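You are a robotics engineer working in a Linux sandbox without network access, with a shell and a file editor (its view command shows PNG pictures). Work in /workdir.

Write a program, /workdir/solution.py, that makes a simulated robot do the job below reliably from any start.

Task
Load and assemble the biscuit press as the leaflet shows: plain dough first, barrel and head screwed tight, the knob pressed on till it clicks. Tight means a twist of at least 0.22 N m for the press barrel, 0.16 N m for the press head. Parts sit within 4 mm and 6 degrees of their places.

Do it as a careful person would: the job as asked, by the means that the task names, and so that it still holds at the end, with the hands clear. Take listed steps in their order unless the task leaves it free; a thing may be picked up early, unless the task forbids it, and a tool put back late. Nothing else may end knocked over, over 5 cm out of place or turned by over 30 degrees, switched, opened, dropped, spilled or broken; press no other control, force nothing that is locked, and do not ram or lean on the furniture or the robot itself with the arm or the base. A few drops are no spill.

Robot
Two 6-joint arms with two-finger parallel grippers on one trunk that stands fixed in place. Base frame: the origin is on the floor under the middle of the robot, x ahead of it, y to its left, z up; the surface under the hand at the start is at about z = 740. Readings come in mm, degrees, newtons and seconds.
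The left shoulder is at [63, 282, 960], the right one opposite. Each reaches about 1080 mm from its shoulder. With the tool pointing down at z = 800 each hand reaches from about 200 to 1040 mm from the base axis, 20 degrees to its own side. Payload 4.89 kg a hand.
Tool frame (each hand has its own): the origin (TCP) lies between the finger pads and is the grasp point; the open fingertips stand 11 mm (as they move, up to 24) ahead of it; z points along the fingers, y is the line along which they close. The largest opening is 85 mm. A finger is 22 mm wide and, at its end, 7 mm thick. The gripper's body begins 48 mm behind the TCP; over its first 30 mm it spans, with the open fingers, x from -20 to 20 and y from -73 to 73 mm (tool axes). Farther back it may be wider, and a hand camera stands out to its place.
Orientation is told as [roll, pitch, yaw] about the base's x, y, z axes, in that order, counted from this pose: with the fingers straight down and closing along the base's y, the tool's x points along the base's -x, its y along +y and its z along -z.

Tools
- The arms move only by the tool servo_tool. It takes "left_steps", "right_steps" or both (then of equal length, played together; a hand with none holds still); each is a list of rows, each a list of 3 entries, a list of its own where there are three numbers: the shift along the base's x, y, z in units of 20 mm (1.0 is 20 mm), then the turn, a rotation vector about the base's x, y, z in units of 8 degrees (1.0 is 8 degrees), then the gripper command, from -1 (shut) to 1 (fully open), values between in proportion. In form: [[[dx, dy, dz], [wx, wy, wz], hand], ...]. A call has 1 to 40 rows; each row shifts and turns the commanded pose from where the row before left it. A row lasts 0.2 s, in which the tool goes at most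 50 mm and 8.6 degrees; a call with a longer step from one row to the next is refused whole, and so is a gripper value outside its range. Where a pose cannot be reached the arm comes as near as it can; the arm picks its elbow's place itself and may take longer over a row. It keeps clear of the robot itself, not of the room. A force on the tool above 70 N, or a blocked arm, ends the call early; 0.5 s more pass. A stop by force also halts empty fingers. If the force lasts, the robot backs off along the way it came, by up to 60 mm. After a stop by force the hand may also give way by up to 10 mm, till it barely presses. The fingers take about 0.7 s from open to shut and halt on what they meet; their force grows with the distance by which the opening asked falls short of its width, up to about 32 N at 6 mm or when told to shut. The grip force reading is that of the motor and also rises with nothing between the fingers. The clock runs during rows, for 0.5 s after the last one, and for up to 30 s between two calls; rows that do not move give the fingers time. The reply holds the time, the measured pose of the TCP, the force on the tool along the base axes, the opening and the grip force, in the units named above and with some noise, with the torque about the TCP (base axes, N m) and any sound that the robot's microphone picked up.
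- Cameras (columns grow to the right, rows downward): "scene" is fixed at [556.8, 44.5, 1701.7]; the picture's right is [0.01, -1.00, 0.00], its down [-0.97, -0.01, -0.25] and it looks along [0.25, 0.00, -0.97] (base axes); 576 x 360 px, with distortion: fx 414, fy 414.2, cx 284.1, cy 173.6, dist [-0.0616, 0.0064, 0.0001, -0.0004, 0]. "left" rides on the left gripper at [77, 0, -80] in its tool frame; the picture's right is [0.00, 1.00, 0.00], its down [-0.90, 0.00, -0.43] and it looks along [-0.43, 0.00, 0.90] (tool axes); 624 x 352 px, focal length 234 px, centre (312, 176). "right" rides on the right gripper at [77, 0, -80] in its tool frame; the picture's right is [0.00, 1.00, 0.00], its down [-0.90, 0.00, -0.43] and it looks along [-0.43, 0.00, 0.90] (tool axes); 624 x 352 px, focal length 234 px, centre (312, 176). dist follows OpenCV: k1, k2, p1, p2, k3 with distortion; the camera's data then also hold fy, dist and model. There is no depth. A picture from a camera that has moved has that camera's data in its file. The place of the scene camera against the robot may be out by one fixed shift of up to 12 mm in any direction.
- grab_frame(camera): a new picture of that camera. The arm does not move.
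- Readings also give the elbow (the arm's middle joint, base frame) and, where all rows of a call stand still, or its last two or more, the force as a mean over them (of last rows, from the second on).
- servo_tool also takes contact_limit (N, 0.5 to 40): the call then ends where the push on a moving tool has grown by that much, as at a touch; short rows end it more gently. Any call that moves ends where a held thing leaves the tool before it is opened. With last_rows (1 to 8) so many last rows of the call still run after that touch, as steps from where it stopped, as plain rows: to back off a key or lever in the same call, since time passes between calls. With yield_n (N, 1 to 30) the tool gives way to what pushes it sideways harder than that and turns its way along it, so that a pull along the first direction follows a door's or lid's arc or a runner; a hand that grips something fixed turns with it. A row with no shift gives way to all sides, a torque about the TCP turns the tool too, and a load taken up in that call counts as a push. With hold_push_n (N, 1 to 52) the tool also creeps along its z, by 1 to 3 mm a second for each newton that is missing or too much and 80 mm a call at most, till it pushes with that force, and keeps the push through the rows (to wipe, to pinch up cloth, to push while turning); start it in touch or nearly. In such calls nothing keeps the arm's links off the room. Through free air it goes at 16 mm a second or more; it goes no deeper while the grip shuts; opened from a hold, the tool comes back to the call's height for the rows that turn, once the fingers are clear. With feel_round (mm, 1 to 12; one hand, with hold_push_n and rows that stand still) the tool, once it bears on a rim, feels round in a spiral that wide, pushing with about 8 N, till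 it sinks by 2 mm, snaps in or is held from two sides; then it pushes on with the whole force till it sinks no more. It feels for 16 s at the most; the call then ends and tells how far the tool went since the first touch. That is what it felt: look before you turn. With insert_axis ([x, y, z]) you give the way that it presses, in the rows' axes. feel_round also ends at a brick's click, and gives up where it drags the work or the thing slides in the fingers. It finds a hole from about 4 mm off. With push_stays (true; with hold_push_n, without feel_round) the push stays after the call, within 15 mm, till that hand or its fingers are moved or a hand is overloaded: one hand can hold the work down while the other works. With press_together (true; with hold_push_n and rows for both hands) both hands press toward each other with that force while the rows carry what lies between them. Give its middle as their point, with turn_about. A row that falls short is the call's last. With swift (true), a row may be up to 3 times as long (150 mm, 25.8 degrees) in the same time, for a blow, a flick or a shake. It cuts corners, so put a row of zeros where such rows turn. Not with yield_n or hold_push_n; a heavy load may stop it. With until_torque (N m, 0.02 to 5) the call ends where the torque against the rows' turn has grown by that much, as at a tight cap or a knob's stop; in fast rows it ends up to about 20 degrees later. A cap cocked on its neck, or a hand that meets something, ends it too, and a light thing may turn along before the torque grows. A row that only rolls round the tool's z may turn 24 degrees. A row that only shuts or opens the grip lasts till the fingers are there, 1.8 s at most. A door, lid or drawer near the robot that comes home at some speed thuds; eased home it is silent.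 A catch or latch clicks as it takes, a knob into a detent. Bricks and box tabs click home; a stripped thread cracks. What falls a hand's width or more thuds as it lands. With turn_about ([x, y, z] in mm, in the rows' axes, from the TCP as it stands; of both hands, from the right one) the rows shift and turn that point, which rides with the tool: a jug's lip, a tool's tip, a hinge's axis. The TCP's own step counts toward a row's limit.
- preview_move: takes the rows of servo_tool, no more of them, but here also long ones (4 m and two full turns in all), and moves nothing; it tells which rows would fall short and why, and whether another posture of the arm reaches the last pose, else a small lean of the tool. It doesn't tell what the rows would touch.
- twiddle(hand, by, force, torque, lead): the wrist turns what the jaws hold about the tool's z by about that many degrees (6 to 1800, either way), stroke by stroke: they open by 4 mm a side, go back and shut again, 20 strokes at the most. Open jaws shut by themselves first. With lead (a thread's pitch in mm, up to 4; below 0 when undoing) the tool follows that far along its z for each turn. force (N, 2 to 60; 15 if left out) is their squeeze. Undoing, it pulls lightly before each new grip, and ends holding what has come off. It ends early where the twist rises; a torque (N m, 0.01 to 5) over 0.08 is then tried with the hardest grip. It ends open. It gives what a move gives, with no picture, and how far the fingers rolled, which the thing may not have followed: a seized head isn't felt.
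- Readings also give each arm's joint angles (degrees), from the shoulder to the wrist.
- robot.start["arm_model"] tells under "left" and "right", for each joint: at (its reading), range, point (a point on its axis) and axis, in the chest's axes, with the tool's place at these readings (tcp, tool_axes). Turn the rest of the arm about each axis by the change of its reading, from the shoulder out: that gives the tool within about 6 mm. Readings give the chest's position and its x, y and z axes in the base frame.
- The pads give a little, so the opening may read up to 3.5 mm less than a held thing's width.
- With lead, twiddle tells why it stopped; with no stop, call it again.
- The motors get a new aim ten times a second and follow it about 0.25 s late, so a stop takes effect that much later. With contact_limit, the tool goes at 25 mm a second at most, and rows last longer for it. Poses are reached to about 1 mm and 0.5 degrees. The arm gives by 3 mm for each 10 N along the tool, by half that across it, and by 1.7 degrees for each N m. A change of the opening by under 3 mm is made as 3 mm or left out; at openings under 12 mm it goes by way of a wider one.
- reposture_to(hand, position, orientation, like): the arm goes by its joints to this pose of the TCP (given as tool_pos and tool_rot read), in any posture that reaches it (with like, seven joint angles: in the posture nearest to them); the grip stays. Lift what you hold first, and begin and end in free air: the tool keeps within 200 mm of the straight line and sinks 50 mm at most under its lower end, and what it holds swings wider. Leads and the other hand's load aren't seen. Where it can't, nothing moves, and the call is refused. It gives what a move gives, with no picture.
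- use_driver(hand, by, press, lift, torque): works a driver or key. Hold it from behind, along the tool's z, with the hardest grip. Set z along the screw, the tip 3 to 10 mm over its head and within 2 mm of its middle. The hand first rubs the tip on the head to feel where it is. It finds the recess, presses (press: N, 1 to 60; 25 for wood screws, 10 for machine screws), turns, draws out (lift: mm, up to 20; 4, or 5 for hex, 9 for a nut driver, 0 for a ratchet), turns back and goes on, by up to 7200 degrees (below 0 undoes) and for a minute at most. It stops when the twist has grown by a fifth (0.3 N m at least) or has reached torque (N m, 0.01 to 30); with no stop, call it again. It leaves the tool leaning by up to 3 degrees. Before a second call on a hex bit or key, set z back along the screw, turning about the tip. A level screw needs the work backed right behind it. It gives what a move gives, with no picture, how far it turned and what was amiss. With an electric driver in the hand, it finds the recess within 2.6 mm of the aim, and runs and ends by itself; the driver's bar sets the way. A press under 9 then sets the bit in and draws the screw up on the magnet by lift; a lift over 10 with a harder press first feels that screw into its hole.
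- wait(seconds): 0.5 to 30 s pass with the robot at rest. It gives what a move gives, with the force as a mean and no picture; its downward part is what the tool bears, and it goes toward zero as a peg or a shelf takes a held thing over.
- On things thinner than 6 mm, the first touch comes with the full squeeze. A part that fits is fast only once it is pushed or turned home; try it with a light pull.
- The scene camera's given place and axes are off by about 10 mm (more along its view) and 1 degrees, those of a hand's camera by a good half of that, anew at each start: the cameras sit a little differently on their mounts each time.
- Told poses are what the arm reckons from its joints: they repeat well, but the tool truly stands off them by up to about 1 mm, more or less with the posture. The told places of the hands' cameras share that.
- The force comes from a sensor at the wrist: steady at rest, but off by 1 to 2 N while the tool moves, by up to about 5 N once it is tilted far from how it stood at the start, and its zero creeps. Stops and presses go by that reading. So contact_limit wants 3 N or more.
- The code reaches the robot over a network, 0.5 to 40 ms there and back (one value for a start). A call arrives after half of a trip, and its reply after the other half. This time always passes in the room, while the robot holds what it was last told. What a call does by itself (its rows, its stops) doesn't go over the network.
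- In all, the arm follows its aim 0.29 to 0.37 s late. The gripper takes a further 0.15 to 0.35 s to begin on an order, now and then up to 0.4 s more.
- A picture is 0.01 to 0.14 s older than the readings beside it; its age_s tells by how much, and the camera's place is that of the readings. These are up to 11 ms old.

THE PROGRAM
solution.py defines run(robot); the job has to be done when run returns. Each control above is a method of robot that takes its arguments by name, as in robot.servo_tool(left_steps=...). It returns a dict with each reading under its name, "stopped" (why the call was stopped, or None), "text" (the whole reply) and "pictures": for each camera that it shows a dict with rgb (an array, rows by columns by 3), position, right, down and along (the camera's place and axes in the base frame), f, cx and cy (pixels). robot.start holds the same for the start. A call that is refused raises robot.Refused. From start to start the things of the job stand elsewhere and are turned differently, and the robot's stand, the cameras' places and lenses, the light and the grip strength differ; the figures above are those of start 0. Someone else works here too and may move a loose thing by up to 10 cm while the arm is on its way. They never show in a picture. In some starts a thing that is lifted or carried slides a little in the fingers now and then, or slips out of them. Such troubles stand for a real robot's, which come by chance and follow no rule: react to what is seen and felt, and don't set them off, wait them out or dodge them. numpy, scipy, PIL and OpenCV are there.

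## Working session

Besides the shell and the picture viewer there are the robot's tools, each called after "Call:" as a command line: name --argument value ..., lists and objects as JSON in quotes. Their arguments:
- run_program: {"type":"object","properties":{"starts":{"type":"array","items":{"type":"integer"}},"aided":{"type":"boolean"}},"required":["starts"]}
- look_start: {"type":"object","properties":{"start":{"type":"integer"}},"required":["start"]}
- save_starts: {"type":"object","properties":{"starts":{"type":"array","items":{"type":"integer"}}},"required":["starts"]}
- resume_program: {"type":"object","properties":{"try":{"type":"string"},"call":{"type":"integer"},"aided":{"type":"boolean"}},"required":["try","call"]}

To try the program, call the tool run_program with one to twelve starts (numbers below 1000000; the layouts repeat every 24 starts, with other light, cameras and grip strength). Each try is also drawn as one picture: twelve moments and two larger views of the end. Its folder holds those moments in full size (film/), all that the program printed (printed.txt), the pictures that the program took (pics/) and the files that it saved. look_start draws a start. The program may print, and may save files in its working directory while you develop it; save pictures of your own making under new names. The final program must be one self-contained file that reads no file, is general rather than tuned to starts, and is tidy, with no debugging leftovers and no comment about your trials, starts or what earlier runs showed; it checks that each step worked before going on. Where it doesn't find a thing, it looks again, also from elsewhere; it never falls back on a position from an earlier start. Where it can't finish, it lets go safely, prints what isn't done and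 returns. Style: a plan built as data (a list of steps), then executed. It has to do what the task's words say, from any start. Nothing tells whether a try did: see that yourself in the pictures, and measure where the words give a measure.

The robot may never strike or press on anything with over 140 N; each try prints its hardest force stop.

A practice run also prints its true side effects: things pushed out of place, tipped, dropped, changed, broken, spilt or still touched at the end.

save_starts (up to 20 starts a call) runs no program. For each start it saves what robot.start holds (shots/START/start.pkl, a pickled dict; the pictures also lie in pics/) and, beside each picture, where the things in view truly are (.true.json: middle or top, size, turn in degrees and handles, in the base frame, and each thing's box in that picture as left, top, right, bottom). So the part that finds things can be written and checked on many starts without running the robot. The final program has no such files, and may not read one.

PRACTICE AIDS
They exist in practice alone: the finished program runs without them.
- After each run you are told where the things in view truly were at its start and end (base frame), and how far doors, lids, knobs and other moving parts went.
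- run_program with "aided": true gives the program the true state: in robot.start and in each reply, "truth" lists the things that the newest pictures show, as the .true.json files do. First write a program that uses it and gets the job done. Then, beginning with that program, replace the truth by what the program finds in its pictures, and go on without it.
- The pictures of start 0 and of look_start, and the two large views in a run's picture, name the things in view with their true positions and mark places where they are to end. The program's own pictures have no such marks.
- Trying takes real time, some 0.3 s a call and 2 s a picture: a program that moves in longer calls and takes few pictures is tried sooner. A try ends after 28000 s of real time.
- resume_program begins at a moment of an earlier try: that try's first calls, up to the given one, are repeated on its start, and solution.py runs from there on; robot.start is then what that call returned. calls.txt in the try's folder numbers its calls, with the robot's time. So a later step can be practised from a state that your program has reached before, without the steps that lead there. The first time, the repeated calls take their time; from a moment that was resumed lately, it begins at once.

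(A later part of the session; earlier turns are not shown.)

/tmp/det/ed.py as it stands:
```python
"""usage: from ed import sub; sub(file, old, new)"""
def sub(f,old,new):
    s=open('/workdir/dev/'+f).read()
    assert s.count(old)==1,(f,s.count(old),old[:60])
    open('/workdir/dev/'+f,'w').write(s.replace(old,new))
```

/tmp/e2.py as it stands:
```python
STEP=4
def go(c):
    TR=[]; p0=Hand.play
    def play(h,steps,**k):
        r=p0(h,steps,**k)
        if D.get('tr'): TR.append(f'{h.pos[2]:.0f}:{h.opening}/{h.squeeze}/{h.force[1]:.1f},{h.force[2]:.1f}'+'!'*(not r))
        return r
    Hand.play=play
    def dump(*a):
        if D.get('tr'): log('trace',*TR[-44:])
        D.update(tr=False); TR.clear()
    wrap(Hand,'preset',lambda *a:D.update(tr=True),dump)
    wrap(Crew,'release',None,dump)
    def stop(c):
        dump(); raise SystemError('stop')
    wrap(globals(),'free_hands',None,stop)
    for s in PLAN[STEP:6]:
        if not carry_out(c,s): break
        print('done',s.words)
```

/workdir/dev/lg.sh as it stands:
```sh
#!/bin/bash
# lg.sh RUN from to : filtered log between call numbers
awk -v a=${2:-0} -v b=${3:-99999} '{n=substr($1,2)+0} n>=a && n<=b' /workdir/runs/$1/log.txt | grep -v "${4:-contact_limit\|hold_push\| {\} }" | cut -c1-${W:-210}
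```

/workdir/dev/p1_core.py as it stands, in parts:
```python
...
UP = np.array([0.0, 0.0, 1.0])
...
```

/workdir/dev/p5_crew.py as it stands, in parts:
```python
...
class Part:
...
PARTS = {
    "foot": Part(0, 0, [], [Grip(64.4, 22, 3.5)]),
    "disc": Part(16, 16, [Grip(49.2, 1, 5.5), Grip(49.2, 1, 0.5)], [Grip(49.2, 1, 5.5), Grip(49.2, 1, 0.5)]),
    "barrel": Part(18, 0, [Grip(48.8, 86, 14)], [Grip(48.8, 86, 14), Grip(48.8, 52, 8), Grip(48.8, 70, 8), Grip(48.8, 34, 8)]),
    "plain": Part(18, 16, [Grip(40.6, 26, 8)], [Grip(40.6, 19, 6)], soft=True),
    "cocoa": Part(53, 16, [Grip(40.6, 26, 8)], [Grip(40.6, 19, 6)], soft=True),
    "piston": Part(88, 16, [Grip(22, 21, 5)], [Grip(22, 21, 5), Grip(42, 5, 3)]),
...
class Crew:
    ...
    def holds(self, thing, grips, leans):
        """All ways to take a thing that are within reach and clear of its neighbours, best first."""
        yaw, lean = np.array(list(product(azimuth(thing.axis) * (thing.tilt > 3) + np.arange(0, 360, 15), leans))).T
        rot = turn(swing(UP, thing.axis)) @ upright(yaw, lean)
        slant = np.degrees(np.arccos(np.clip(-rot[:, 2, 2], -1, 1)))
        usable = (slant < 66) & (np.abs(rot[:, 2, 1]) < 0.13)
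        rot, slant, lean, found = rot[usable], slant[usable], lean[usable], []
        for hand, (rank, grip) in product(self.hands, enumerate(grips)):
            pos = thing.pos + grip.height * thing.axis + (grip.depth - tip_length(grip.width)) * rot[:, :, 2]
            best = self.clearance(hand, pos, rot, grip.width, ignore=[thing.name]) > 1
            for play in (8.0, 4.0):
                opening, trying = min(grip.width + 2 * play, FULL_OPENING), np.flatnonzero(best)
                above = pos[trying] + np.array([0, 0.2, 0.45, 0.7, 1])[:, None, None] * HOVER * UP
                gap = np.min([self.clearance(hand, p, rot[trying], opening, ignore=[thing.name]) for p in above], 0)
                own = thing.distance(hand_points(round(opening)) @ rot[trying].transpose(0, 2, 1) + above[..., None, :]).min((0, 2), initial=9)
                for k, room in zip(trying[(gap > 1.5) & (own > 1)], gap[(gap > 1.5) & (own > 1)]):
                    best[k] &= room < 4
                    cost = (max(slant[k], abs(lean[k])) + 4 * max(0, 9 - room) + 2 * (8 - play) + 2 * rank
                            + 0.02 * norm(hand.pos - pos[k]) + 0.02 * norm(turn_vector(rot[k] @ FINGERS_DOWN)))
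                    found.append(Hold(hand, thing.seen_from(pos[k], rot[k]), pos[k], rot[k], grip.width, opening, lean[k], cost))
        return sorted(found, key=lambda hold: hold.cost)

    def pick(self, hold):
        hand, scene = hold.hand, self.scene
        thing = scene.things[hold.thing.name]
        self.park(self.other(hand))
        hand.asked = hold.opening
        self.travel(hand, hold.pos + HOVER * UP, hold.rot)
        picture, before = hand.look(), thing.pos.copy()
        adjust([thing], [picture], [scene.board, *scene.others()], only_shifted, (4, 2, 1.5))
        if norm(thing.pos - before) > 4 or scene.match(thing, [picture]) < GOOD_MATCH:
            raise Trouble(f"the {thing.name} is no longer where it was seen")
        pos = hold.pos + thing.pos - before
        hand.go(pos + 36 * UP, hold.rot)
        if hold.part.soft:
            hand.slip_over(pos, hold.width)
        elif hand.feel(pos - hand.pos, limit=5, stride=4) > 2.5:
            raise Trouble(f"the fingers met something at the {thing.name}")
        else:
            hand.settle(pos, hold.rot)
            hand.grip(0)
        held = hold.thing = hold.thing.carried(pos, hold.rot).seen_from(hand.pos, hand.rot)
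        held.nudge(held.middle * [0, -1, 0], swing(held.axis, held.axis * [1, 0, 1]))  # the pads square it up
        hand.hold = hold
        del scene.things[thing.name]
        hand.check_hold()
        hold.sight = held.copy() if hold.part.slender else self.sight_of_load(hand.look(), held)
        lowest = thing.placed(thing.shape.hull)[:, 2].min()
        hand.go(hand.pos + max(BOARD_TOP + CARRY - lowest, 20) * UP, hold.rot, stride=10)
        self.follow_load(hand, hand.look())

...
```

```bash
cd /workdir && for r in runs/063_*; do echo == $r; grep -h "pick plain\|pick cocoa\|preset\|cradle\|TROUBLE.*\(plain\|cocoa\|dough\)" $r/log.txt | sed 's/\[[0-9]* t[0-9]*\] //; s/<run_path>.Trouble: //; s/\[[0-9., -]*\] yaw//; s/open.*//; s/preset [0-9.]* /p/; s/TROUBLE.*/T/' | tr '\n' ';' | sed 's/;pick/\n/g' | cut -c1-200; echo; done; sed -n 1,200p dev/p6_steps.py
```

```text
== runs/063_start104
pick plain left  0 slant 0 lean 0.0 ;p36.5;cradle 36.0 36.9 1.6
 cocoa right  0 slant 0 lean 0.0 ;p36.5;p36.5;p36.5;cradle 36.6 36.9 1.0;

== runs/063_start11
pick plain left  0 slant 0 lean 0.0 ;p36.4;p36.4;p36.4;p37.4;cradle 37.1 37.4 1.4
 cocoa right  0 slant 0 lean 0.0 ;p36.4;p36.4;p36.4;cradle 36.6 36.8 1.0;

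== runs/063_start12
pick plain left  -15 slant 16 lean 16.0 ;p36.5;cradle 36.0 36.5 1.2
 cocoa right  0 slant 0 lean 0.0 ;p36.5;cradle 36.0 36.9 1.5;

== runs/063_start13
pick plain left  0 slant 0 lean 0.0 ;p36.4;cradle 36.0 36.4 0.7
 cocoa right  0 slant 0 lean 0.0 ;p36.4;cradle 36.0 36.8 0.7;

== runs/063_start14
pick plain left  0 slant 0 lean 0.0 ;p35.9;p35.9;p37.4;cradle 36.6 30.7 8.2;!! T
 plain left  0 slant 0 lean 0.0 ;p35.9;cradle 36.0 36.3 0.6;!! T
 plain left  0 slant 0 lean 0.0 ;p35.9;cradle 36.0 36.3 0.4;!! T
 plain left  0 slant 0 lean 0.0 ;p35.9;cradle 36.0 36.3 0.8
 cocoa right  0 slant 0 lean 0.0 ;p36.3;cradle 36.0 31.8 12.1;

== runs/063_start16
pick plain right  0 slant 0 lean 0.0 ;p36.5;cradle 36.0 36.7 1.7
 cocoa right  -89 slant 46 lean 45.0 ;p36.5;cradle 36.0 36.7 0.7;!! T
 cocoa right  15 slant 0 lean 0.0 ;p36.5;p36.5;p36.5;p37.7;cradle 37.1 37.7 0.6;!! T
 cocoa right  15 slant 0 lean 0.0 ;p36.5;p36.5;p36.5;p37.2;cradle 37.1 37.7 0.6;!! T
 cocoa right  15 slant 0 lean 0.0 ;p36.5;p36.5;p36.5;cradle 36.6 36.7 1.4;

== runs/063_start17
pick plain left  0 slant 0 lean 0.0 ;p36.0;p36.0;p37.2;cradle 36.6 37.6 1.1;!! T
 plain left  0 slant 0 lean 0.0 ;p36.0;cradle 36.0 36.9 0.3
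 cocoa right  0 slant 0 lean 0.0 ;p36.4;p36.4;p36.9;cradle 36.6 37.2 1.0;!! T
 cocoa right  0 slant 0 lean 0.0 ;p36.4;cradle 36.0 36.9 1.1;

== runs/063_start18
pick plain left  0 slant 0 lean 0.0 ;p36.3;p36.3;cradle 36.0 36.3 0.5
 cocoa left  0 slant 0 lean 0.0 ;p36.3;p36.3;p36.3;p37.6;cradle 37.1 37.6 0.9;!! T
 cocoa left  0 slant 0 lean 0.0 ;p36.3;p36.3;cradle 36.0 36.8 1.8;

== runs/063_start2
pick plain right  0 slant 0 lean 0.0 ;p36.5;p36.5;cradle 36.0 36.9 1.1
 cocoa right  0 slant 0 lean 0.0 ;p36.5;p36.5;p36.5;p37.6;!! T
 cocoa right  0 slant 0 lean 0.0 ;p36.5;cradle 36.0 36.9 1.1;

== runs/063_start20
pick plain left  -30 slant 0 lean 0.0 ;p35.9;p36.3;cradle 36.0 36.8 1.1
 cocoa right  -75 slant 12 lean 15.0 ;p36.3;cradle 36.0 36.8 0.6
 cocoa right  0 slant 0 lean 0.0 ;p36.3;cradle 36.0 36.8 1.1;

== runs/063_start21
pick plain left  0 slant 0 lean 0.0 ;p36.4;cradle 36.0 36.7 0.9
 cocoa left  45 slant 0 lean 0.0 ;p36.4;cradle 36.0 36.7 1.5;

== runs/063_start23



# --------------------------------------------------------------------------------- the assembly

WORK_HEIGHT = 1040.0  # the highest that a hand works over the press
STANDOFF = 110.0  # from where a steadying hand comes in
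THREAD_LENGTH = 7.5
SCREW_PUSH = 12.0
TOUCH_DEPTH = 7.0  # how far the fingertips feel for a part below where its top is due
TWIST_MARGIN = 0.05  # N m, for the noise of the torque reading


def sight_press(crew, picture):
    """Corrects the place of the press by its topmost part."""
    scene = crew.scene
    top = max((crew.known(name) for name in ("foot", *crew.fitted)), key=lambda thing: thing.pos[2] + thing.shape.height).copy()
    load = [hand.load for hand in crew.hands if hand.hold]
    before = top.pos.copy()
    adjust([top], [picture], [*scene.others(), *load], only_shifted, (6, 4, 2, 1.5))
    edges = picture.edges(top, [*scene.others(), *load], 2)
    if edges is None or edges.support < 0.25 * edges.length.sum():
        raise Trouble("the press is no longer where it was seen")
    scene.things["foot"].nudge(top.pos - before)
    crew.restack()


def look_into_press(crew, hand):
    """A picture from straight over the press, with the hand beside it."""
    lens = at_height(crew.known("foot").pos, crew.rim_height() + 135)
    rot = upright(np.arange(-180, 180, 15))
    pos = lens - rot @ (LENS_PLACE + [-8, 0, 0])
    load = hand.hold.thing if hand.hold else None
    if load:
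        pos[:, 2] = max(pos[0, 2], hand.pos[2] - 20)
    gap = crew.clearance(hand, pos, rot, hand.opening, load)
    best = np.argmax(np.minimum(gap, 20) - 0.05 * norm(turn_vector(rot @ hand.rot.T)))
    crew.travel(hand, pos[best], rot[best])
    picture = hand.look()
    sight_press(crew, picture)
    return picture


def bring_over(crew, hand, gap=4.0):
    """Brings the held part upright just over the top of the press, by sight."""
    hold = hand.hold
    drop = crew.rim_height() - crew.seat(hold.thing.name)[2]
    place = crew.pose_at_press(hold, drop + 30)
    if place is None:
        raise Trouble(f"the {hold.thing.name} cannot be brought to the press")
    crew.carry(hand, *place)
    picture = hand.look()
    crew.follow_load(hand, picture)
    sight_press(crew, picture)
    yaw = azimuth(-(place[1] @ turn(swing(hold.thing.axis, -UP)).T)[:, 0])
    pos, rot = hold.poses(crew.seat(hold.thing.name) + (drop + gap) * UP, yaw)
    hand.go(at_height(pos, hand.pos[2]), rot)
    if hand.feel(pos - hand.pos, limit=4, stride=4) > 2:
        raise Trouble(f"the {hold.thing.name} hangs lower than it was seen")
    hand.settle(pos, rot)


def lower_in(crew, hand, depth, slack):
    """Lowers the held part until its underside is so deep under the press's top, trying a little aside if it is caught."""
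    goal, centre, rot = crew.rim_height() - depth, hand.pos.copy(), hand.rot
    for aside in [STILL] + [0.8 * heading(angle) for angle in (0, 120, 240)] + [1.5 * heading(angle) for angle in (60, 180, 300)]:
        if aside.any():
            hand.shift((centre[2] - hand.pos[2]) * UP)
            hand.settle(centre + aside, rot)
        if hand.feel((goal - hand.load.pos[2]) * UP, limit=3) < slack:
            return
    hand.shift((centre[2] + 15 - hand.pos[2]) * UP)
    raise Trouble(f"the {hand.hold.thing.name} does not go in")


def leave(crew, hand, opening=None):
    """Lets go of a part in the press and lifts the hand off it."""
    crew.fitted.append(hand.hold.thing.name)
    crew.release(hand, opening)
    crew.restack()
    hand.go(hand.pos + 45 * UP, hand.rot, stride=12)


def touch_top(crew, hand, name, aside=STILL):
    """How far a fitted part stands above its seat, as felt with the shut fingertips."""
    thing = crew.known(name)
    top = thing.pos + thing.shape.height * UP + aside
    hand.grip(0)
    over = at_height(top, crew.rim_height() + 22 + tip_length(0))
    crew.travel(hand, over, upright(yaw_and_tilt(hand.rot)[0]))
    hand.feel((top[2] - TOUCH_DEPTH - hand.tips[2]) * UP, limit=3)
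    high = hand.tips[2] - top[2]
    hand.go(over + 15 * UP, hand.rot)
    return high


def steadying_pose(crew, point, width, hands, lifts=(0,), least_gap=5):
    """A hand and a nearly level pose of it that grip the press on its axis while the other hand works above.

    Also tells the least of the lifts by which the press has to be raised for that.
    """
    yaw, lean = np.array(list(product(range(-180, 180, 5), (-75, -82)))).T
    rot, opening, press = upright(yaw + 180, lean), min(width + 30, FULL_OPENING), ["foot", *crew.fitted]
    for lift in lifts:
        pos, choices = point + lift * UP - (tip_length(width) - 9) * rot[:, :, 2], []
        way = [pos - share * STANDOFF * rot[:, :, 2] for share in (0, 0.25, 0.5, 0.75, 1)]
        for rank, hand in enumerate(hands):
            gap = np.min([crew.clearance(hand, p, rot, opening, ignore=press) for p in way], 0)
            above = [crew.other(hand).kin.slack(point + (lift + 80) * UP, upright(yaw + spin)) for spin in range(140, 201, 10)]
            slack = np.min([hand.kin.slack(p, rot) for p in way] + above, 0)
            usable = (gap > least_gap) & (slack > 1) & (hand.sign * rot[:, 1, 2] < 0)
            merit = np.minimum(gap, 30) / 2 + np.minimum(slack, 12) - 0.1 * lean - 3 * rank
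            choices += [(merit[k], (hand, k)) for k in np.flatnonzero(usable)]
        for hand, k in best_of(choices, 12):
            if crew.way(hand, way[-1][k], rot[k]):
                return hand, pos[k], rot[k], lift
    raise Trouble("no hand can get at the press to steady it")


@contextmanager
def steadied(crew, hand, pos, rot, width):
    """Holds the press from the side with this hand while the block runs."""
    hand.asked = min(width + 30, FULL_OPENING)
    crew.travel(hand, pos - STANDOFF * rot[:, 2], rot)
    try:
        hand.go(pos - 45 * rot[:, 2], rot, stride=15)
        if hand.feel(pos - hand.pos, limit=5, stride=4) > 3:
            raise Trouble("the steadying hand met something")
        hand.settle(pos, rot)
        idle = hand.force
        hand.grip(0)
        if abs(hand.opening - width) > 4:
            raise Trouble("the steadying hand has not got the press")
        hand.rest()
        hand.shift(rot[:, 1] * np.clip(GIVE * (hand.force - idle) @ rot[:, 1], -2, 2))
        yield
    finally:
        hand.grip(width + 30)
        hand.go(pos - STANDOFF * rot[:, 2], rot, stride=15)


def choose_site(crew, foot):
    """The best place for the press that both hands reach from above, and the parts that are in the way there."""
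    spots = crew.scene.spots("foot")
    if foot.tilt < 3 and norm(spots - foot.pos).min() < 9:
        spots = np.vstack([foot.pos, spots])
    slack = np.min([hand.kin.slack_over(spots, WORK_HEIGHT) for hand in crew.hands], 0)
    room = crew.scene.room("foot", spots)
    cost = 999 * (slack < 2) + 2 * np.maximum(14 - slack, 0) + 0.1 * np.abs(spots[:, 1]) + 12 * (norm(spots - foot.pos) > 0)
    for name, gap in room.items():
        cost += 0.3 * np.clip(45 - gap, 0, 45 - ELBOW_ROOM) + (gap < ELBOW_ROOM) * 25 if name in PARTS else 999 * (gap < 25) + np.maximum(50 - gap, 0)
    best = cost.argmin()
    return spots[best], [name for name, gap in room.items() if gap[best] < ELBOW_ROOM]


def set_up(crew, name):
    """Stands the foot where both hands can work on it, and sharpens both cameras' places on it."""
    for _ in range(8):
        foot = crew.inspect(name)
        crew.site, in_the_way = choose_site(crew, foot)
        for other in in_the_way:
            crew.relocate(crew.inspect(other))
        if norm(crew.site - foot.pos) < 8 and foot.tilt < 3:
            break
        if not in_the_way:
            crew.relocate(foot, [crew.site])
    else:
        raise Trouble("the foot does not stay where it is put")
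    for hand in sorted(crew.hands, key=lambda hand: norm(hand.pos - foot.pos)):
        yaws = np.array([-120, -40, 40, 120]) + 15 * hand.sign
        pictures = crew.views(hand, [(foot.pos + height * UP - aside * rot[:, 0], rot) for rot in upright(yaws)
                                     for height, aside in ((90, 0), (110, 60))])
        if crew.scene.fit(foot, pictures) < GOOD_MATCH:
            raise Trouble("the foot is no longer where it was seen")
        adjust([foot], pictures, crew.scene.others(), standing_at(BOARD_TOP), (3, 2, 1.5, 1.5), [hand])


def still_outside(crew, name):
    """Whether a part has yet to be brought; one that is nowhere in sight may have slipped into the press."""
    if name not in crew.scene.things:
        crew.fitted.append(name)
        crew.restack()
    return name not in crew.fitted


def not_inside(crew, name):
    crew.fitted.remove(name)
    del crew.scene.things[name]
    return Trouble(f"the {name} is not in the press")


def lay_in(crew, name):
    """Lets the disc fall into the foot from just over the rim, and feels that it lies flat."""
    if still_outside(crew, name):
        hand = crew.fetch(name, 14)
        bring_over(crew, hand, gap=10)
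        hand.feel((crew.rim_height() - 2 - hand.tips[2]) * UP, limit=3)
        leave(crew, hand)
    hand = nearest_hand(crew)
    for aside in [STILL] + [9 * heading(angle) for angle in (0, 90, 180, 270)] + [STILL]:
        high = touch_top(crew, hand, name, aside)
```

```bash
cd /workdir
cd dev && python - <<'E'
from ed import sub
sub('p5_crew.py','''        usable = (slant < 66) & (np.abs(rot[:, 2, 1]) < 0.13)
''','''        usable = (slant < 66) & (np.abs(rot[:, 2, 1]) < 0.13)
        if PARTS[thing.name].soft:
            usable &= np.abs(lean) >= 15  # square fingertips would land on it, slanting ones slide past
''')
sub('p5_crew.py','"plain": Part(18, 16,','"plain": Part(18, 24,')
sub('p5_crew.py','"cocoa": Part(53, 16,','"cocoa": Part(53, 24,')
sub('p5_crew.py','''        hand.go(pos + 36 * UP, hold.rot)
''','''        hand.go(pos + 36 * UP, hold.rot)
''')
E
cd .. && python dev/res.py 063_start14 307 4 /tmp/e2.py; sed -n 200,480p dev/p6_steps.py
```

```text
2013 ../solution.py
        high = touch_top(crew, hand, name, aside)
        if high < 2 - TOUCH_DEPTH:
            raise not_inside(crew, name)
        if high < 2.6 and not aside.any():
            return
    raise Trouble("the disc does not lie flat")


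def nearest_hand(crew):
    """The hand that is at the press; with none there, one is brought over it."""
    foot = crew.known("foot")
    hand = min(crew.hands, key=lambda hand: norm(hand.pos - foot.pos))
    crew.park(crew.other(hand))
    if norm((hand.pos - foot.pos)[:2]) > 20:
        look_into_press(crew, hand)
    return hand


def fill_in(crew, name, hues):
    """Lowers a log of dough into the barrel, lets it slide down, and looks that it is there."""
    if still_outside(crew, name):
        hand = crew.fetch(name, 85)
        bring_over(crew, hand)
        lower_in(crew, hand, depth=hand.tips[2] - hand.load.pos[2] - 4, slack=5)
        leave(crew, hand)
    hand = nearest_hand(crew)
    picture, mouth = look_into_press(crew, hand), at_height(crew.seat(name), crew.rim_height())
    inside = mouth + [radius * heading(angle) for radius in (5, 10, 15) for angle in range(0, 360, 15)]
    if not crew.scene.tinted(picture, inside, hues):
        raise not_inside(crew, name)


def sink_in(crew, name):
    """Lets the piston slide down the barrel, and feels that it rests on both logs."""
    if still_outside(crew, name):
        hand = crew.fetch(name, 5)
        bring_over(crew, hand)
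        lower_in(crew, hand, depth=11, slack=4)
        leave(crew, hand, opening=30)
    high = touch_top(crew, nearest_hand(crew), name)
    if high < 1 - TOUCH_DEPTH:
        raise not_inside(crew, name)
    if high > 3:
        raise Trouble(f"the piston stands {high:.0f} mm over its place")


def stick_in(crew, name):
    """Lowers the rod through the head until it rests in the piston."""
    if still_outside(crew, name):
        hand = crew.fetch(name, 10)
        bring_over(crew, hand)
        lower_in(crew, hand, depth=crew.rim_height() - crew.seat(name)[2] + 1, slack=4)
        leave(crew, hand)
    high = touch_top(crew, nearest_hand(crew), name)
    if high < 1 - TOUCH_DEPTH:
        raise not_inside(crew, name)
    if high > 4:
        raise Trouble(f"the rod stands {high:.0f} mm over its place")


def screw_on(crew, name):
    """Sets a threaded part on and runs it down; one that meets no thread is set aside, to be tried the other way up."""
    hand = crew.fetch(name, THREAD_LENGTH)
    hold, taken = hand.hold, PARTS[name].fitting[0].reach * UP
    bring_over(crew, hand)
    if norm((hold.thing.pos - taken) / [1.6, 1.6, 7]) > 1 or hold.thing.tilt < 177:
        raise Trouble(f"the {name} has shifted in the fingers")
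    centre = crew.seat(name)
    hand.roll(hand.room_to_roll(1))
    rot = upright(yaw_and_tilt(hand.rot)[0])
    hand.settle(at_height(centre - rot @ hold.thing.pos, hand.pos[2]), rot)
    high = hand.feel((centre[2] + THREAD_LENGTH - 4 - hand.load.pos[2]) * UP, limit=4, stride=1)
    if high > 1 and run_down(hand):
        crew.scene.things["foot"].pos[:2] = hand.pos[:2]
        leave(crew, hand)
        return
    hand.shift(30 * UP)
    try:
        crew.set_down(hand, crew.handy_spots([hand], name))
    finally:
        if name in TWO_ENDED and high < 3:
            crew.scene.tops[name] = -UP
    raise Trouble(f"the {name} takes no thread")


def run_down(hand):
    """Turns the held part in strokes until it seats; backs it out again if it has not sunk by the thread's length."""
    sunk = turned = 0.0
    while turned < 5 * 360:
        hand.play([(STILL, STILL)] * 4, hold_push_n=SCREW_PUSH)
        height, stroke = hand.pos[2], min(hand.room_to_roll(-1), 320)
        seated = not hand.roll(-stroke, stride=10, hold_push_n=SCREW_PUSH, until_torque=0.15)
        sunk, turned = sunk + height - hand.pos[2], turned + stroke
        hand.check_hold()
        if not seated:
            hand.shift(GIVE * SCREW_PUSH * UP)
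        if seated or (turned > 600 and sunk < 1):
            break
        hand.grip(hand.hold.opening)
        hand.roll(hand.room_to_roll(1))
        hand.grip(0)
    if sunk < THREAD_LENGTH - 2.5:
        unscrew(hand, turned)
    return sunk >= THREAD_LENGTH - 2.5


def unscrew(hand, angle):
    """Backs a part out of a thread that it has not taken well."""
    while angle > 0:
        hand.grip(hand.hold.opening)
        hand.roll(-hand.room_to_roll(-1))
        hand.grip(0)
        stroke = hand.room_to_roll(1)
        hand.roll(stroke, stride=10)
        hand.shift(1.5 * UP)
        angle -= stroke


def twist(hand, tight, idle):
    """Turns in small steps until the twist is well over what counts as tight; returns the most reached."""
    most, stalled, aim = 0.0, 0, tight + 2 * TWIST_MARGIN
    for _ in range(int(hand.room_to_roll(-1) / 2) - 15):
        hand.play([(STILL, -(2 if most < 0.6 * tight else 1) * UP)] + [(STILL, STILL)] * 2)
        now = hand.torque[2] - idle
        most, stalled = max(most, now), (stalled + 1) * (now < most + 0.02)
        if most > aim or (most > 0.6 * tight and stalled > 3):
            break
    for stride in (3, 6):  # in a weak grip the pads creep, and only a brisk turn gets more through them
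        if most < tight + TWIST_MARGIN:
            hand.roll(-15, stride, until_torque=float(aim - hand.torque[2] + idle))
            most = aim if "torque" in hand.stopped else most
    return most


def tighten(crew, name, tight, against, height, width, lifts):
    """Turns a part tight while the other hand holds the part that it is screwed to, lifted to where that hand gets at it."""
    grip, point = PARTS[name].fitting[0], lambda: crew.seat(against) + height * UP
    helper, _, side_rot, lift = steadying_pose(crew, point(), width, crew.hands[::-1], lifts)
    driver = crew.other(helper)
    crew.park(helper)
    rot = upright(azimuth(side_rot[:, 2]) + 190)
    place = lambda: crew.seat(name) + grip.reach * UP
    holding = lambda: abs(driver.opening - grip.width) < 4
    driver.asked = grip.width + 16
    crew.travel(driver, place() + 60 * UP, rot)
    sight_press(crew, driver.look())
    if driver.feel(place() - driver.pos, limit=5, stride=4) > 3:
        raise Trouble(f"the fingers met something at the {name}")
    driver.settle(place(), rot)
    driver.grip(0)
    try:
        if holding():
            driver.shift(lift * UP, stride=6)
            driver.rest(5)
        if not holding():
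            raise Trouble(f"the {name} is not between the fingers")
        idle = driver.torque[2]
        _, pos, side_rot, _ = steadying_pose(crew, point(), width, [helper], [lift], least_gap=2)
        with steadied(crew, helper, pos, side_rot, width):
            reached = twist(driver, tight, idle)
    finally:
        driver.rest()
        if lift and holding():
            driver.feel((place()[2] - 4 - driver.pos[2]) * UP, limit=4, stride=3)
        driver.grip(grip.width + 16)
        driver.go(at_height(driver.pos, place()[2] + 60), driver.rot, stride=15)
    crew.park(helper)
    if reached < tight + TWIST_MARGIN:
        raise Trouble(f"the {name} took only {reached:.2f} N m")
    print(f"{name} tightened with {reached:.2f} N m")


def snap_on(crew, name):
    """Sets the knob on the rod; the other hand then pushes the rod up into it, which spares the dough."""
    hands = sorted(crew.hands, key=lambda hand: -norm(crew.known(name).pos - hand.kin.base))
    helper, _, side_rot, _ = steadying_pose(crew, crew.seat("rod") + 62 * UP, 10, hands)
    hand = crew.fetch(name, 10, [crew.other(helper)])
    bring_over(crew, hand)
    rot = upright(azimuth(side_rot[:, 2]) + 180) @ turn(swing(hand.hold.thing.axis, -UP))
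    hand.go(hand.pos + 10 * UP, hand.rot)
    hand.settle(crew.seat(name) + 17 * UP - rot @ hand.hold.thing.pos, rot)
    lower_in(crew, hand, depth=10, slack=4)
    _, pos, side_rot, _ = steadying_pose(crew, crew.seat("rod") + 62 * UP, 10, [helper], least_gap=2)
    with steadied(crew, helper, pos, side_rot, 10):
        helper.sounds.clear()
        risen = 0
        while risen < 26 and not any("snap" in sound or "click" in sound for sound in helper.sounds):
            helper.shift(2 * UP)
            risen += 2
        clicked = risen < 26
        helper.shift(2 * UP)
        helper.shift(-(risen - 3) * UP, stride=3)
    if not clicked:
        raise Trouble("the knob did not click")
    leave(crew, hand)


@dataclass(frozen=True)
class Step:
    words: str
    action: Callable
    part: str
    details: dict = field(default_factory=dict)


PLAN = [
    Step("stand the foot within reach", set_up, "foot"),
    Step("lay the disc in the foot", lay_in, "disc"),
    Step("screw the barrel on", screw_on, "barrel"),
    Step("tighten the barrel", tighten, "barrel", dict(tight=0.22, against="foot", height=25, width=64.4, lifts=(22, 36, 50, 70))),
    Step("load the plain dough", fill_in, "plain", dict(hues=(40, 100))),
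    Step("load the cocoa dough", fill_in, "cocoa", dict(hues=(-10, 40))),
    Step("put the piston in", sink_in, "piston"),
    Step("screw the head on", screw_on, "head"),
    Step("tighten the head", tighten, "head", dict(tight=0.16, against="barrel", height=60, width=48.8, lifts=(0, 20, 40))),
    Step("put the rod in", stick_in, "rod"),
    Step("press the knob on", snap_on, "knob"),
]
ATTEMPTS = 8


def free_hands(crew):
    """Draws both hands back and sets down whatever is held; failing a free place, right where the hand is."""
    for hand in sorted(crew.hands, key=lambda hand: -hand.pos[2]):
        for _ in range(3):
            try:
                hand.go(hand.pos + 25 * UP, hand.rot, stride=8)
                if hand.hold:
                    crew.set_down(hand, crew.handy_spots([hand], hand.hold.thing.name), tilt=90 * hand.hold.part.slender)
                break
            except Exception as trouble:
                print(f"while drawing back: {trouble}")
        if hand.hold:
            hand.shift((TABLE_TOP - hand.tips[2]) * UP, stride=2, contact_limit=3)
            crew.release(hand)
            hand.shift(HOVER * UP)
        hand.grip(max(hand.asked, hand.opening + 10))


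def take_stock(crew):
    """Looks over the table, and brings the foot back if it has left its site before the barrel is on."""
    crew.survey()
    if crew.site is not None and "barrel" not in crew.fitted and norm(crew.known("foot").pos - crew.site) > 15:
        set_up(crew, "foot")


def carry_out(crew, step):
    for attempt in range(ATTEMPTS):
        try:
            if attempt or crew.scene is None:
                take_stock(crew)
            step.action(crew, step.part, **step.details)
            return True
        except Exception as trouble:
            print(f"{step.words}: {trouble}")
            free_hands(crew)
    return False


def run(robot):
    crew = Crew(robot)
    todo = list(PLAN)
    while todo and carry_out(crew, todo[0]):
        print(f"done: {todo.pop(0).words}")
    for step in todo:
        print(f"NOT DONE: {step.words}")
    for hand in sorted(crew.hands, key=lambda hand: -hand.pos[2]) if crew.scene else ():
        try:
            crew.park(hand)
        except Exception as trouble:
            print(f"while drawing back: {trouble}")
```

Call:
resume_program --try "063_start14" --call 307 --aided true

```text
start 14: the program ran to its end; ended at 633 s after 150 calls; force stops 0; side effects: none; picture: runs/066_start14/film.png
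truly, at the start (base frame, mm): biscuit press foot middle [843.0, 39.0, 765.0], turned 40.0 degrees; star disc middle [840.0, 270.0, 793.0], turned -89.0 degrees; plain dough log middle [686.0, 238.0, 769.0], turned 89.0 degrees; cocoa dough log middle [670.0, -147.0, 769.0], turned 65.0 degrees; press piston middle [896.0, -193.0, 765.0], turned 92.0 degrees; press rod middle [841.0, 201.0, 813.0], turned -89.0 degrees; press barrel middle [762.0, 149.0, 802.0], turned -89.0 degrees; press head middle [670.0, 78.0, 765.0], turned 168.0 degrees; press knob middle [865.0, -121.0, 764.0], turned -118.0 degrees
truly, at the end (base frame, mm): biscuit press foot middle [767.0, 3.0, 765.0], turned 20.0 degrees; plain dough log middle [768.0, 3.0, 788.0], turned 88.0 degrees; cocoa dough log middle [766.0, 2.0, 823.0], turned 60.0 degrees; press piston middle [896.0, -193.0, 765.0], turned 92.0 degrees; press rod middle [841.0, 200.0, 813.0], turned -89.0 degrees; press barrel middle [767.0, 3.0, 820.0], turned 35.0 degrees; press head middle [671.0, 78.0, 765.0], turned 168.0 degrees; press knob middle [865.0, -121.0, 764.0], turned -118.0 degrees; green prep board middle [804.0, 80.0, 746.0], turned -89.0 degrees; beech holder middle [841.0, 240.0, 772.0], turned -89.0 degrees; biscuit press leaflet middle [1125.0, 88.0, 873.0], turned -99.0 degrees
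truly, parts that move: door lever turns from 0 (shut) to 40 (open) degrees: -0 at the start, -0 to -0 on the way, -0 at the end; door turns from 0 (shut) to 100 (open) degrees: 0 at the start, 0 to 0 on the way, 0 at the end
done load the plain dough
done load the cocoa dough
```

```bash
cd /workdir; cat runs/066_start14/log.txt | cut -c1-1000; W=200 dev/lg.sh 063_start23 0 400 | head -50
```

```text
[315 t468] search plain [0] 2 [686.0, 238.0, 769.0] err [-0.3, -0.0, 0.5] tilt 0.0/0 m=1.12 0.4s
[315 t468] pick plain left [681.7, 237.97, 792.0] yaw 0 slant 16 lean 16.0 open 56.6 cost 17.31
[332 t488] preset 35.55 35.1
[357 t516] cradle 35.55 35.9 1.1
[362 t520]   load plain pic 4 seen-exp [0.0, 0.0, 0.0] [0.0, -0.0, -0.0] true-exp [-0.63, 0.65, 0.19] 0 col 0.9 sq 1.2
[362 t520] picked w 35.9 in hand [6.74, -0.0, 39.46] [-0.27, 0.0, -0.96]
[367 t526]   load plain pic 5 seen-exp [0.0, 0.0, 0.0] [0.0, -0.0, -0.0] true-exp [-1.04, 0.46, 0.52] 0 col 0.92 sq 0.9
[367 t526]   press pic 5 l [766.43, 3.2] shift [0.15, 0.15] err [-0.6, 0.2, 0.5] tilt 0.0/0
[369 t529]     l 7 [-0.59, 0.3, -25.5] {'contact_limit': 4} [762.5, 3.3, 914.5] F [0.5, 0.8, -0.5] T 0.01 w 35.9 1.8  []
[376 t536]     l 9 [0.0, 0.0, -17.53] {'contact_limit': 3} [762.2, 3.6, 897.5] F [0.9, 0.4, -0.4] T 0.05 w 35.9 1.4  []
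[376 t536] trace 827:35.1/0.0/-0.6,0.0 828:35.1/0.1/0.1,0.3 828:35.1/0.0/0.4,-0.1 828:35.1/0.1/0.2,-0.2 828:35.1/0.1/0.5,0.1 828:35.1/0.1/0.5,0.1 828:35.1/0.2/0.2,0.0 826:35.1/0.2/0.5,1.2 824:35.1/0.0/0.6,0.8 821:35.1/0.1/0.7,0.6 820:35.1/0.0/1.1,0.3 818:35.1/0.0/1.3,0.9 816:35.1/0.0/0.4,0.5 814:35.1/0.0/1.0,-0.1 812:35.1/0.0/0.9,-0.7 810:35.1/0.0/0.5,0.0 808:35.5/0.9/0.5,1.4 806:35.5/1.6/0.0,0.8 804:35.5/1.3/0.1,1.1 802:35.5/1.2/0.9,1.3 800:35.5/1.4/1.1,1.9 798:35.5/0.9/1.0,1.8 796:35.5/1.9/1.3,1.7 794:35.5/0.9/0.9,2.0 792:35.9/1.1/1.0,2.2 792:35.9/0.7/1.1,1.9 833:35.9/1.5/0.5,-1.4 833:35.9/1.2/0.6,-1.3 833:35.9/1.2/1.3,-0.8 941:35.9/1.5/0.7,-1.2 939:35.9/1.1/0.8,-0.2 940:35.9/0.9/1.0,-0.4 939:35.9/1.2/0.9,-0.1 914:35.9/1.8/0.8,-0.5 914:35.9/1.2/0.9,0.0 914:35.9/1.4/0.9,-0.1 913:35.9/1.0/0.3,-0.2 914:35.9/1.0/1.3,-0.8 914:35.9/1.0/0.1,-0.1 914:35.9/0.6/0.4,-0.3 898:35.9/1.4/0.4,-0.4
[382 t542]   truth moved plain dough log [767.0, 3.0, 917.0] [767.0, 4.0, 788.0] 0
[382 t542]   press pic 6 l [766.45, 3.17] shift [0.02, -0.03] err [-0.5, 0.2, 0.5] tilt 0.0/0
[382 t542] tint pic 6 (40, 100) True [0.31, 0.24, 0.13] 0.19 60
[382 t542] == end load the plain dough True cpu 2s
[392 t560] search cocoa [7] 2 [671.0, -148.0, 769.0] err [0.7, 0.2, 0.5] tilt 0.0/0 m=1.07 0.4s
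[392 t560] pick cocoa right [666.72, -147.85, 791.99] yaw 0 slant 16 lean 16.0 open 56.6 cost 17.3
[409 t581] preset 35.55 35.1
[437 t612] cradle 35.55 35.9 1.4
[442 t615]   load cocoa pic 11 seen-exp [0.0, 0.0, 0.0] [0.0, -0.0, 0.0] true-exp [-0.87, -0.94, -0.07] 0 col 0.89 sq 0.8
[442 t615] picked w 35.9 in hand [7.4, 0.0, 39.18] [-0.28, -0.0, -0.96]
[447 t621]   load cocoa pic 12 seen-exp [0.0, 0.0, 0.0] [0.0, -0.0, 0.0] true-exp [-0.71, -0.84, -0.01] 0 col 0.88 sq 1.4
[447 t621]   press pic 12 r [767.18, 2.82] shift [0.72, -0.35] err [0.2, -0.2, 0.5] tilt 0.0/0
[449 t624]     r 7 [0.29, 0.12, -25.69] {'contact_limit': 4} [763.5, 2.9, 914.1] F [-1.0, -0.1, -0.6] T 0.06 w 35.9 1.1  []
[451 t627]     r 9 [0.0, 0.0, -17.97] {'contact_limit': 3} [763.2, 2.8, 895.6] F [-0.7, -0.1, -0.9] T 0.06 w 35.9 0.9  []
[451 t627] trace 828:35.1/0.2/0.0,-0.6 828:35.1/0.1/-0.2,-0.1 828:35.1/0.1/-0.2,0.0 828:35.1/0.1/-0.4,-0.2 828:35.1/0.0/-0.1,-0.4 828:35.1/0.0/-0.3,-0.6 828:35.1/0.0/-0.2,-0.2 828:35.1/0.0/-0.3,-0.5 827:35.1/0.1/-0.1,-0.5 827:35.1/0.0/-0.1,-0.2 825:35.1/0.1/0.0,-0.6 822:35.1/0.1/0.1,-0.6 821:35.1/0.2/0.2,-0.7 819:35.1/0.1/-0.2,-0.2 817:35.1/0.1/0.0,0.0 815:35.1/0.0/0.3,-0.3 813:35.1/0.0/0.2,-0.3 811:35.1/0.1/0.4,-0.2 809:35.5/0.3/0.4,0.6 807:35.5/1.2/0.0,0.2 805:35.5/0.9/-0.9,0.0 804:35.5/1.1/0.1,0.4 802:35.5/1.2/-0.2,0.7 799:35.5/1.1/-0.7,1.2 798:35.5/0.9/0.1,0.8 796:35.5/0.8/-0.3,0.8 793:35.9/1.2/0.0,1.3 792:35.9/1.4/-0.6,1.1 792:35.9/1.2/-0.3,0.1 834:35.9/1.3/0.3,-1.2 834:35.9/0.8/0.0,-1.3 834:35.9/1.2/-0.8,-1.3 939:35.9/0.9/-0.2,-1.0 940:35.9/1.2/0.2,-1.3 940:35.9/1.4/0.0,-0.5 939:35.9/0.9/-0.1,-1.0 914:35.9/1.1/-0.1,-0.6 914:35.9/1.7/-0.3,-0.4 896:35.9/0.9/-0.1,-0.9
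[457 t633]   truth moved cocoa dough log [767.0, 3.0, 918.0] [766.0, 2.0, 823.0] 0
[457 t633]   press pic 13 r [766.73, 2.56] shift [-0.45, -0.26] err [-0.3, -0.4, 0.5] tilt 0.0/0
[457 t633] tint pic 13 (-10, 40) True [0.07, 0.04, 0.03] 0.24 10
[457 t633] == end load the cocoa dough True cpu 2s
[0 t0] survey
[43 t60] search knob [0] 10 [815.0, -80.0, 768.0] err [-0.1, -0.6, 4.4] tilt 57.7/0 m=0.64 1.6s
[43 t60] search rod [0] 10 MISSING 11.8s
[47 t96]   truth moved biscuit press foot [806.0, 62.0, 765.0] [738.0, 70.0, 765.0] 0
[47 t96]   truth moved press barrel [844.0, 184.0, 776.0] [844.0, 205.0, 777.0] 90
[50 t101] search foot [10] 2 [738.0, 69.0, 765.0] err [0.1, -0.9, 0.5] tilt 0.0/0 m=0.87 0.5s
[116 t173] == end stand the foot within reach True cpu 40s [-3.1, -7.51, 12.41, 0.1, 0.1, -0.16] [-4.15, 0.44, -5.86, -0.18, 0.7, -0.39]
[128 t195] search disc [28] 2 [853.0, 328.0, 793.0] err [0.3, -0.6, 0.0] tilt 0.0/0 m=1.15 0.2s
[128 t195] pick disc left [853.29, 328.39, 808.74] yaw 30 slant 0 lean 0.0 open 65.2 cost 1.7
[150 t219]   load disc pic 32 seen-exp [0.0, 0.0, 0.0] [0.0, -0.0, -0.0] true-exp [0.1, 0.52, -0.1] 0 col 0.92 sq 29.7
[150 t219] picked w 48.5 in hand [0.39, -0.0, 17.3] [0.0, 0.0, -1.0]
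[155 t226]   load disc pic 33 seen-exp [0.0, 0.0, 0.0] [0.0, -0.0, -0.0] true-exp [0.18, 0.07, -0.4] 0 col 0.75 sq 29.1
[155 t226]   press pic 33 l [737.72, 69.46] shift [-0.4, -0.03] err [-0.3, -0.5, 0.5] tilt 0.0/0
[172 t251] touch disc 0.47
[172 t251] == end lay the disc in the foot True cpu 2s
[176 t256]   truth moved star disc [738.0, 69.0, 810.0] [738.0, 70.0, 769.0] 0
[179 t261] search barrel [34] 2 [843.0, 205.0, 776.0] err [-0.7, -0.5, -0.5] tilt 89.9/90 m=0.94 0.5s
[179 t261] !! TROUBLE <run_path>.Trouble: there is no way to take the barrel
[183 t267] survey
[237 t354] search barrel [46] 2 [845.0, 205.0, 776.0] err [1.3, -0.7, -0.5] tilt 90.1/90 m=0.95 0.5s
[237 t354] !! TROUBLE <run_path>.Trouble: there is no way to take the barrel
[241 t359] survey
[293 t445] search barrel [58] 2 [843.0, 205.0, 776.0] err [-0.8, -0.6, -0.6] tilt 89.8/90 m=0.92 0.4s
[293 t445] !! TROUBLE <run_path>.Trouble: there is no way to take the barrel
[297 t450] survey
[349 t536] search barrel [70] 2 [843.0, 205.0, 776.0] err [-0.7, -0.7, -0.6] tilt 89.8/90 m=0.95 0.5s
[349 t536] !! TROUBLE <run_path>.Trouble: there is no way to take the barrel
[353 t541] survey
```

```bash
cd /workdir && python dev/pics.py 063_start23 34 35 36 41; cat dev/dry.py; cat dev/lib.py
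```

```text
"""dry.py [-v] N ...: kinematic dry run of the planner. N<24 true layout; N>=24 layout N%24 with things shuffled."""
from lib import *
import pickle, traceback, os
from multiprocessing import Pool
cv2.setNumThreads(1)
import lib; G=vars(lib)
if not os.path.exists('layouts.pkl'):
    L={}
    for s in range(96,120):
        d=load(s); st=d['start']
        for p in st['pictures'].values(): p['rgb']=np.zeros((4,4,3),np.uint8)
        L[s%24]=(st,d['truth'])
    pickle.dump(L,open('layouts.pkl','wb'))
LAY=pickle.load(open('layouts.pkl','rb'))
def drop(t,sc):
    pts=t.placed(t.shape.rings).reshape(-1,3); t.nudge(np.array([0,0,(sc.floor(pts)-pts[:,2]).max()]))
def world(n):
    st,T=LAY[n%24]; W=true_things(T); rng=np.random.default_rng(n); board=W.pop('board'); board.pos[2]=740; sc=Scene(board)
    W['holder'].pos[2]=752; W['holder'].rot=turn(T['beech holder']['yaw']*UP)
    for k,nm in NAMES.items():
        o=T[nm]
        if k!='board' and o['tilt']>3 and k!='barrel':
            t=Thing(k,STILL.copy(),turn((rng.uniform(0,360) if k=='knob' else -90)*UP)@turn([0,o['tilt'],0])); t.nudge(o['centre']-t.middle); drop(t,sc); W[k]=t
    if W['barrel'].tilt>45 and rng.random()<0.5: W['barrel'].flip()
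    if n>=24:
        for k in rng.permutation(['foot','barrel','plain','cocoa','piston','head','knob','foot'])[:3]:
            for _ in range(50):
                t=W[k].copy(); t.nudge(heading(rng.uniform(0,360))*rng.uniform(30,100),rng.uniform(0,360)*UP)
                if k not in('foot','head') and n>=120 and rng.random()<0.4:
                    t.nudge(STILL,swing(t.axis,turn(rng.uniform(0,360)*UP)@turn([0,rng.choice(t.shape.rest_tilts),0])@UP))
                drop(t,sc); pts=t.placed(t.shape.hull)
                if (sc.floor(pts)==752).all() and all(o.distance(np.r_[pts,t.placed(t.shape.skin)]).min()>5 for kk,o in W.items() if kk!=k): W[k]=t; break
    return st,board,W
class Fake:
    Refused=KeyboardInterrupt
    def __init__(s,st): s.start=st; s.calls=0; s.crew=None; s.worst=(99,''); s.slack=99; s.rows=0
    def servo_tool(s,left_steps=None,right_steps=None,**k):
        h=s.crew.hands[left_steps is None]; pos,rot=h.pos.copy(),h.rot.copy(); s.calls+=1; P=[]; R=[]
        for d,w,g in left_steps or right_steps:
            pos=pos+np.array(d)*20; rot=turn(np.array(w)*8)@rot; P.append(pos); R.append(rot); s.rows+=1
            assert norm(np.array(d))<=2.5 and (norm(np.array(w))<=8.6/8 or (norm(np.array(d))==0 and norm(np.cross(w,rot[:,2]))<0.02 and norm(np.array(w))<=3))
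        s.slack=min(s.slack,h.kin.slack(np.array(P),np.array(R)).min())
        if s.slack<-8: raise RuntimeError(f'out of reach {h.side} {pos}')
        o=s.crew.other(h); gap=o.distance(hand_points(round(h.opening))@np.array(R).transpose(0,2,1)+np.array(P)[:,None]).min()
        if gap<s.worst[0]: s.worst=(round(gap),s.step)
        w=(g+1)*42.5; sq=0
        tip=pos+rot[:,2]*(tip_length(40)-3)
        if w<h.opening+0.1:
            for t in [*s.crew.scene.others()]+([h.load] if h.hold else []) if s.crew.scene else []:
                ys=np.arange(-44,44,0.2); pts=(tip-np.array([0,3,6,9])[:,None,None]*rot[:,2]+np.array([0,3])[:,None,None,None]*rot[:,2]+ys[:,None]*rot[:,1]); ins=(t.distance(pts)<0).any((0,1))
                if ins.any() and w<np.ptp(ys[ins])<h.opening+2: 
                    sq=3
                    if not(t.name in PARTS and PARTS[t.name].soft): w=np.ptp(ys[ins])
        if g==-1 and getattr(s,'steady',None) and h is s.helper: w=s.steady
        elif g==-1 and s.step.startswith('tighten') and getattr(h,'was',0)==-1: w=h.opening
        h.was=g
        if h.hold and w<h.hold.width: w,sq=(w if h.hold.part.soft else h.hold.width),3
        e=Rotation.from_matrix(rot@FINGERS_DOWN.T).as_euler('xyz',degrees=True); n=h.side+'_'
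        return {n+'tool_pos':pos,n+'tool_rot':e,n+'contact_force':STILL,n+'torque':STILL,n+'gripper_width':w,n+'grasp_force':sq,'text':'heard: snap'}
ORIG={k:G[k] for k in('touch_top','screw_on','carry_out','steadying_pose','steadied')}; O={k:getattr(Crew,k) for k in('pick','set_down','__init__')}; feel0=Hand.feel; roll0=Hand.roll
def one(n):
    st,board,W=world(n); rb=Fake(st); out=[]; t0=time.time(); ev=[]; S=dict(sunk=0,flipped=False)
    def init(c,r): O['__init__'](c,r); rb.crew=c
    Crew.__init__=init; Hand.look=lambda h:None; G['adjust']=lambda *a,**k:None
    Crew.find_the_board=lambda c:setattr(c,'scene',Scene(board)); Scene.calibrate=lambda sc,*a:sc.white.update(a=1)
    def search(sc,k,p,least):
        t=W[k].copy()
        if t.axis@sc.tops.get(k,STILL)<0: t.flip()
        if k=='barrel': S['flipped']=t.axis@W[k].axis<0
        sc.things[k]=t
    Scene.search=search; Scene.gone=lambda *a:False; Scene.colour_share=lambda *a:1; Scene.match=lambda *a:1; Scene.fit=lambda *a:1; Scene.tinted=lambda *a:True
    Crew.sight_of_load=lambda c,p,near:near; Crew.follow_load=lambda *a:None; G['sight_press']=lambda *a:None; G['twist']=lambda *a:0.4
    def pick(c,h): ev.append(f'{h.thing.name}:{h.hand.side[0]}{h.lean:.0f}'); O['pick'](c,h)
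    def set_down(c,h,*a,**k):
        nm=h.hold.thing.name; O['set_down'](c,h,*a,**k); t=c.scene.things[nm].copy(); drop(t,c.scene)
        if nm=='barrel' and S['flipped']: t.flip()
        W[nm]=t; ev.append(f'>({t.middle[0]:.0f},{t.middle[1]:.0f},{t.tilt:.0f})')
    Crew.pick=pick; Crew.set_down=set_down
    def touch(c,h,nm,*a): ORIG['touch_top'](c,h,nm,*a); return 0
    G['touch_top']=touch
    @contextmanager
    def steady(c,h,p,r,w):
        rb.steady=w; rb.helper=h; ev.append(f'[{h.side[0]} az{azimuth(r[:,2]):.0f} z{p[2]:.0f}]')
        with ORIG['steadied'](c,h,p,r,w): rb.steady=None; yield
    G['steadied']=steady
    def feel(h,by,*a,**k):
        c=rb.crew
        if rb.step.startswith('screw') and k.get('stride')==1 and h.hold and norm((h.load.pos-c.seat('foot'))[:2])<5 and not(h.hold.thing.name=='barrel' and S['flipped']):
            feel0(h,by+4*UP,*a,**k); S['sunk']=0; return 4
        if h.hold and by[2]<0:
            room=(h.load.placed(h.load.shape.hull)[:,2]-752).min(); by=by*min(1,max(room,0.01)/-by[2])
        return feel0(h,by,*a,**k)
    def roll(h,by,*a,**k):
        r=roll0(h,by,*a,**k)
        if k.get('until_torque'):
            d=min(-by/360*2.5,7.6-S['sunk']); h.pos[2]-=d; S['sunk']+=d
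            if S['sunk']>7.55: return False
            h.pos[2]-=0
        return r
    Hand.check_hold=lambda h:None; Hand.feel=feel; Hand.roll=roll; G['GIVE']=0
    def carry(c,s): rb.step=s.words; return ORIG['carry_out'](c,s)
    G['carry_out']=carry
    G['print']=lambda x:None if x.startswith('done') or 'tightened' in x else out.append(x)
    try: run(rb)
    except Exception: out.append(traceback.format_exc()[-500:])
    bad=[o for o in out if 'meets no thread' not in o]
    msgs=[o for o in dict.fromkeys(bad) if not o.startswith('NOT')]
    f=W['foot'].pos
    return f"{n} {'FAIL' if any(o.startswith(('NOT','Trace')) or 'Error' in o for o in out) else 'ok'} picks {sum(':' in e for e in ev)} foot {f[0]:.0f},{f[1]:.0f} {time.time()-t0:.0f}s slack {rb.slack:.0f} hands {rb.worst}", msgs, ' '.join(ev)
if __name__=='__main__':
    v='-v' in sys.argv; q='-q' in sys.argv; ns=[]
    for a in sys.argv[1:]:
        if a[0]!='-': ns+=list(range(*map(int,a.split(':')))) if ':' in a else [int(a)]
    for head,msgs,ev in Pool(2).imap(one,ns):
        if not q or msgs: sys.stdout.write(head+(' | '+' | '.join(msgs) if msgs else '')+('\n    '+ev if v else '')+'\n'); sys.stdout.flush()
import glob,time,sys,types
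for f in sorted(glob.glob('/workdir/dev/p[0-9]_*.py')): exec(compile(open(f).read(),f,'exec'))
from data import load,sheet
NAMES={'foot':'biscuit press foot','disc':'star disc','plain':'plain dough log','cocoa':'cocoa dough log','piston':'press piston','rod':'press rod','barrel':'press barrel','head':'press head','knob':'press knob','holder':'beech holder','board':'green prep board'}
def setup(s):
    d=load(s); robot=types.SimpleNamespace(start=d['start'])
    hands={k:Hand(robot,k) for k in('left','right')}
    return d,hands
def pic_of(e,hands):
    h=hands[e['side']]; h.opening=e['opening']; h.pos=e['pos']; p=Picture(e['pic'],h); p.tag=e['tag']; return p
def true_things(T):
    out={}
    for k,n in NAMES.items():
        o=T.get(n)
        if not o: continue
        c=np.array(o['centre']); R=np.eye(3)
        if k=='holder': R=turn(o['yaw']*UP)
        if k=='board': R=turn((o['yaw']+90)*UP)
        if o['tilt']>3:
            if k!='barrel': continue
            R=turn(o['yaw']*UP)@turn([90,0,0]); t=Thing(k,c-R[:,2]*50,R)
        else: t=Thing(k,at_height(c,o['foot_top_z'][0]),R)
        out[k]=t
    return out
def draw(p,things,others=(),sc=2,im=None):
    im=cv2.resize(p.rgb,None,fx=sc,fy=sc,interpolation=cv2.INTER_CUBIC)
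    for t in things:
        e=p.edges(t,others,1.5)
        if e is None: continue
        for uv,o,s in zip((p.project(e.points)+0.5)*sc-0.5,e.offset,e.strength):
            cv2.circle(im,tuple(int(round(x*8)) for x in uv),6,(0,255,255) if abs(o)<0.6 and s>0.5 else (255,0,255),-1,cv2.LINE_AA,3)
    return im
def crop(p,im,t,half=60,sc=2):
    u,v=(p.project(t.middle)*sc).astype(int); h=half*sc
    return np.pad(im,((h*9,h*9),(h*9,h*9),(0,0)))[v+8*h:v+10*h,u+8*h:u+10*h]
```

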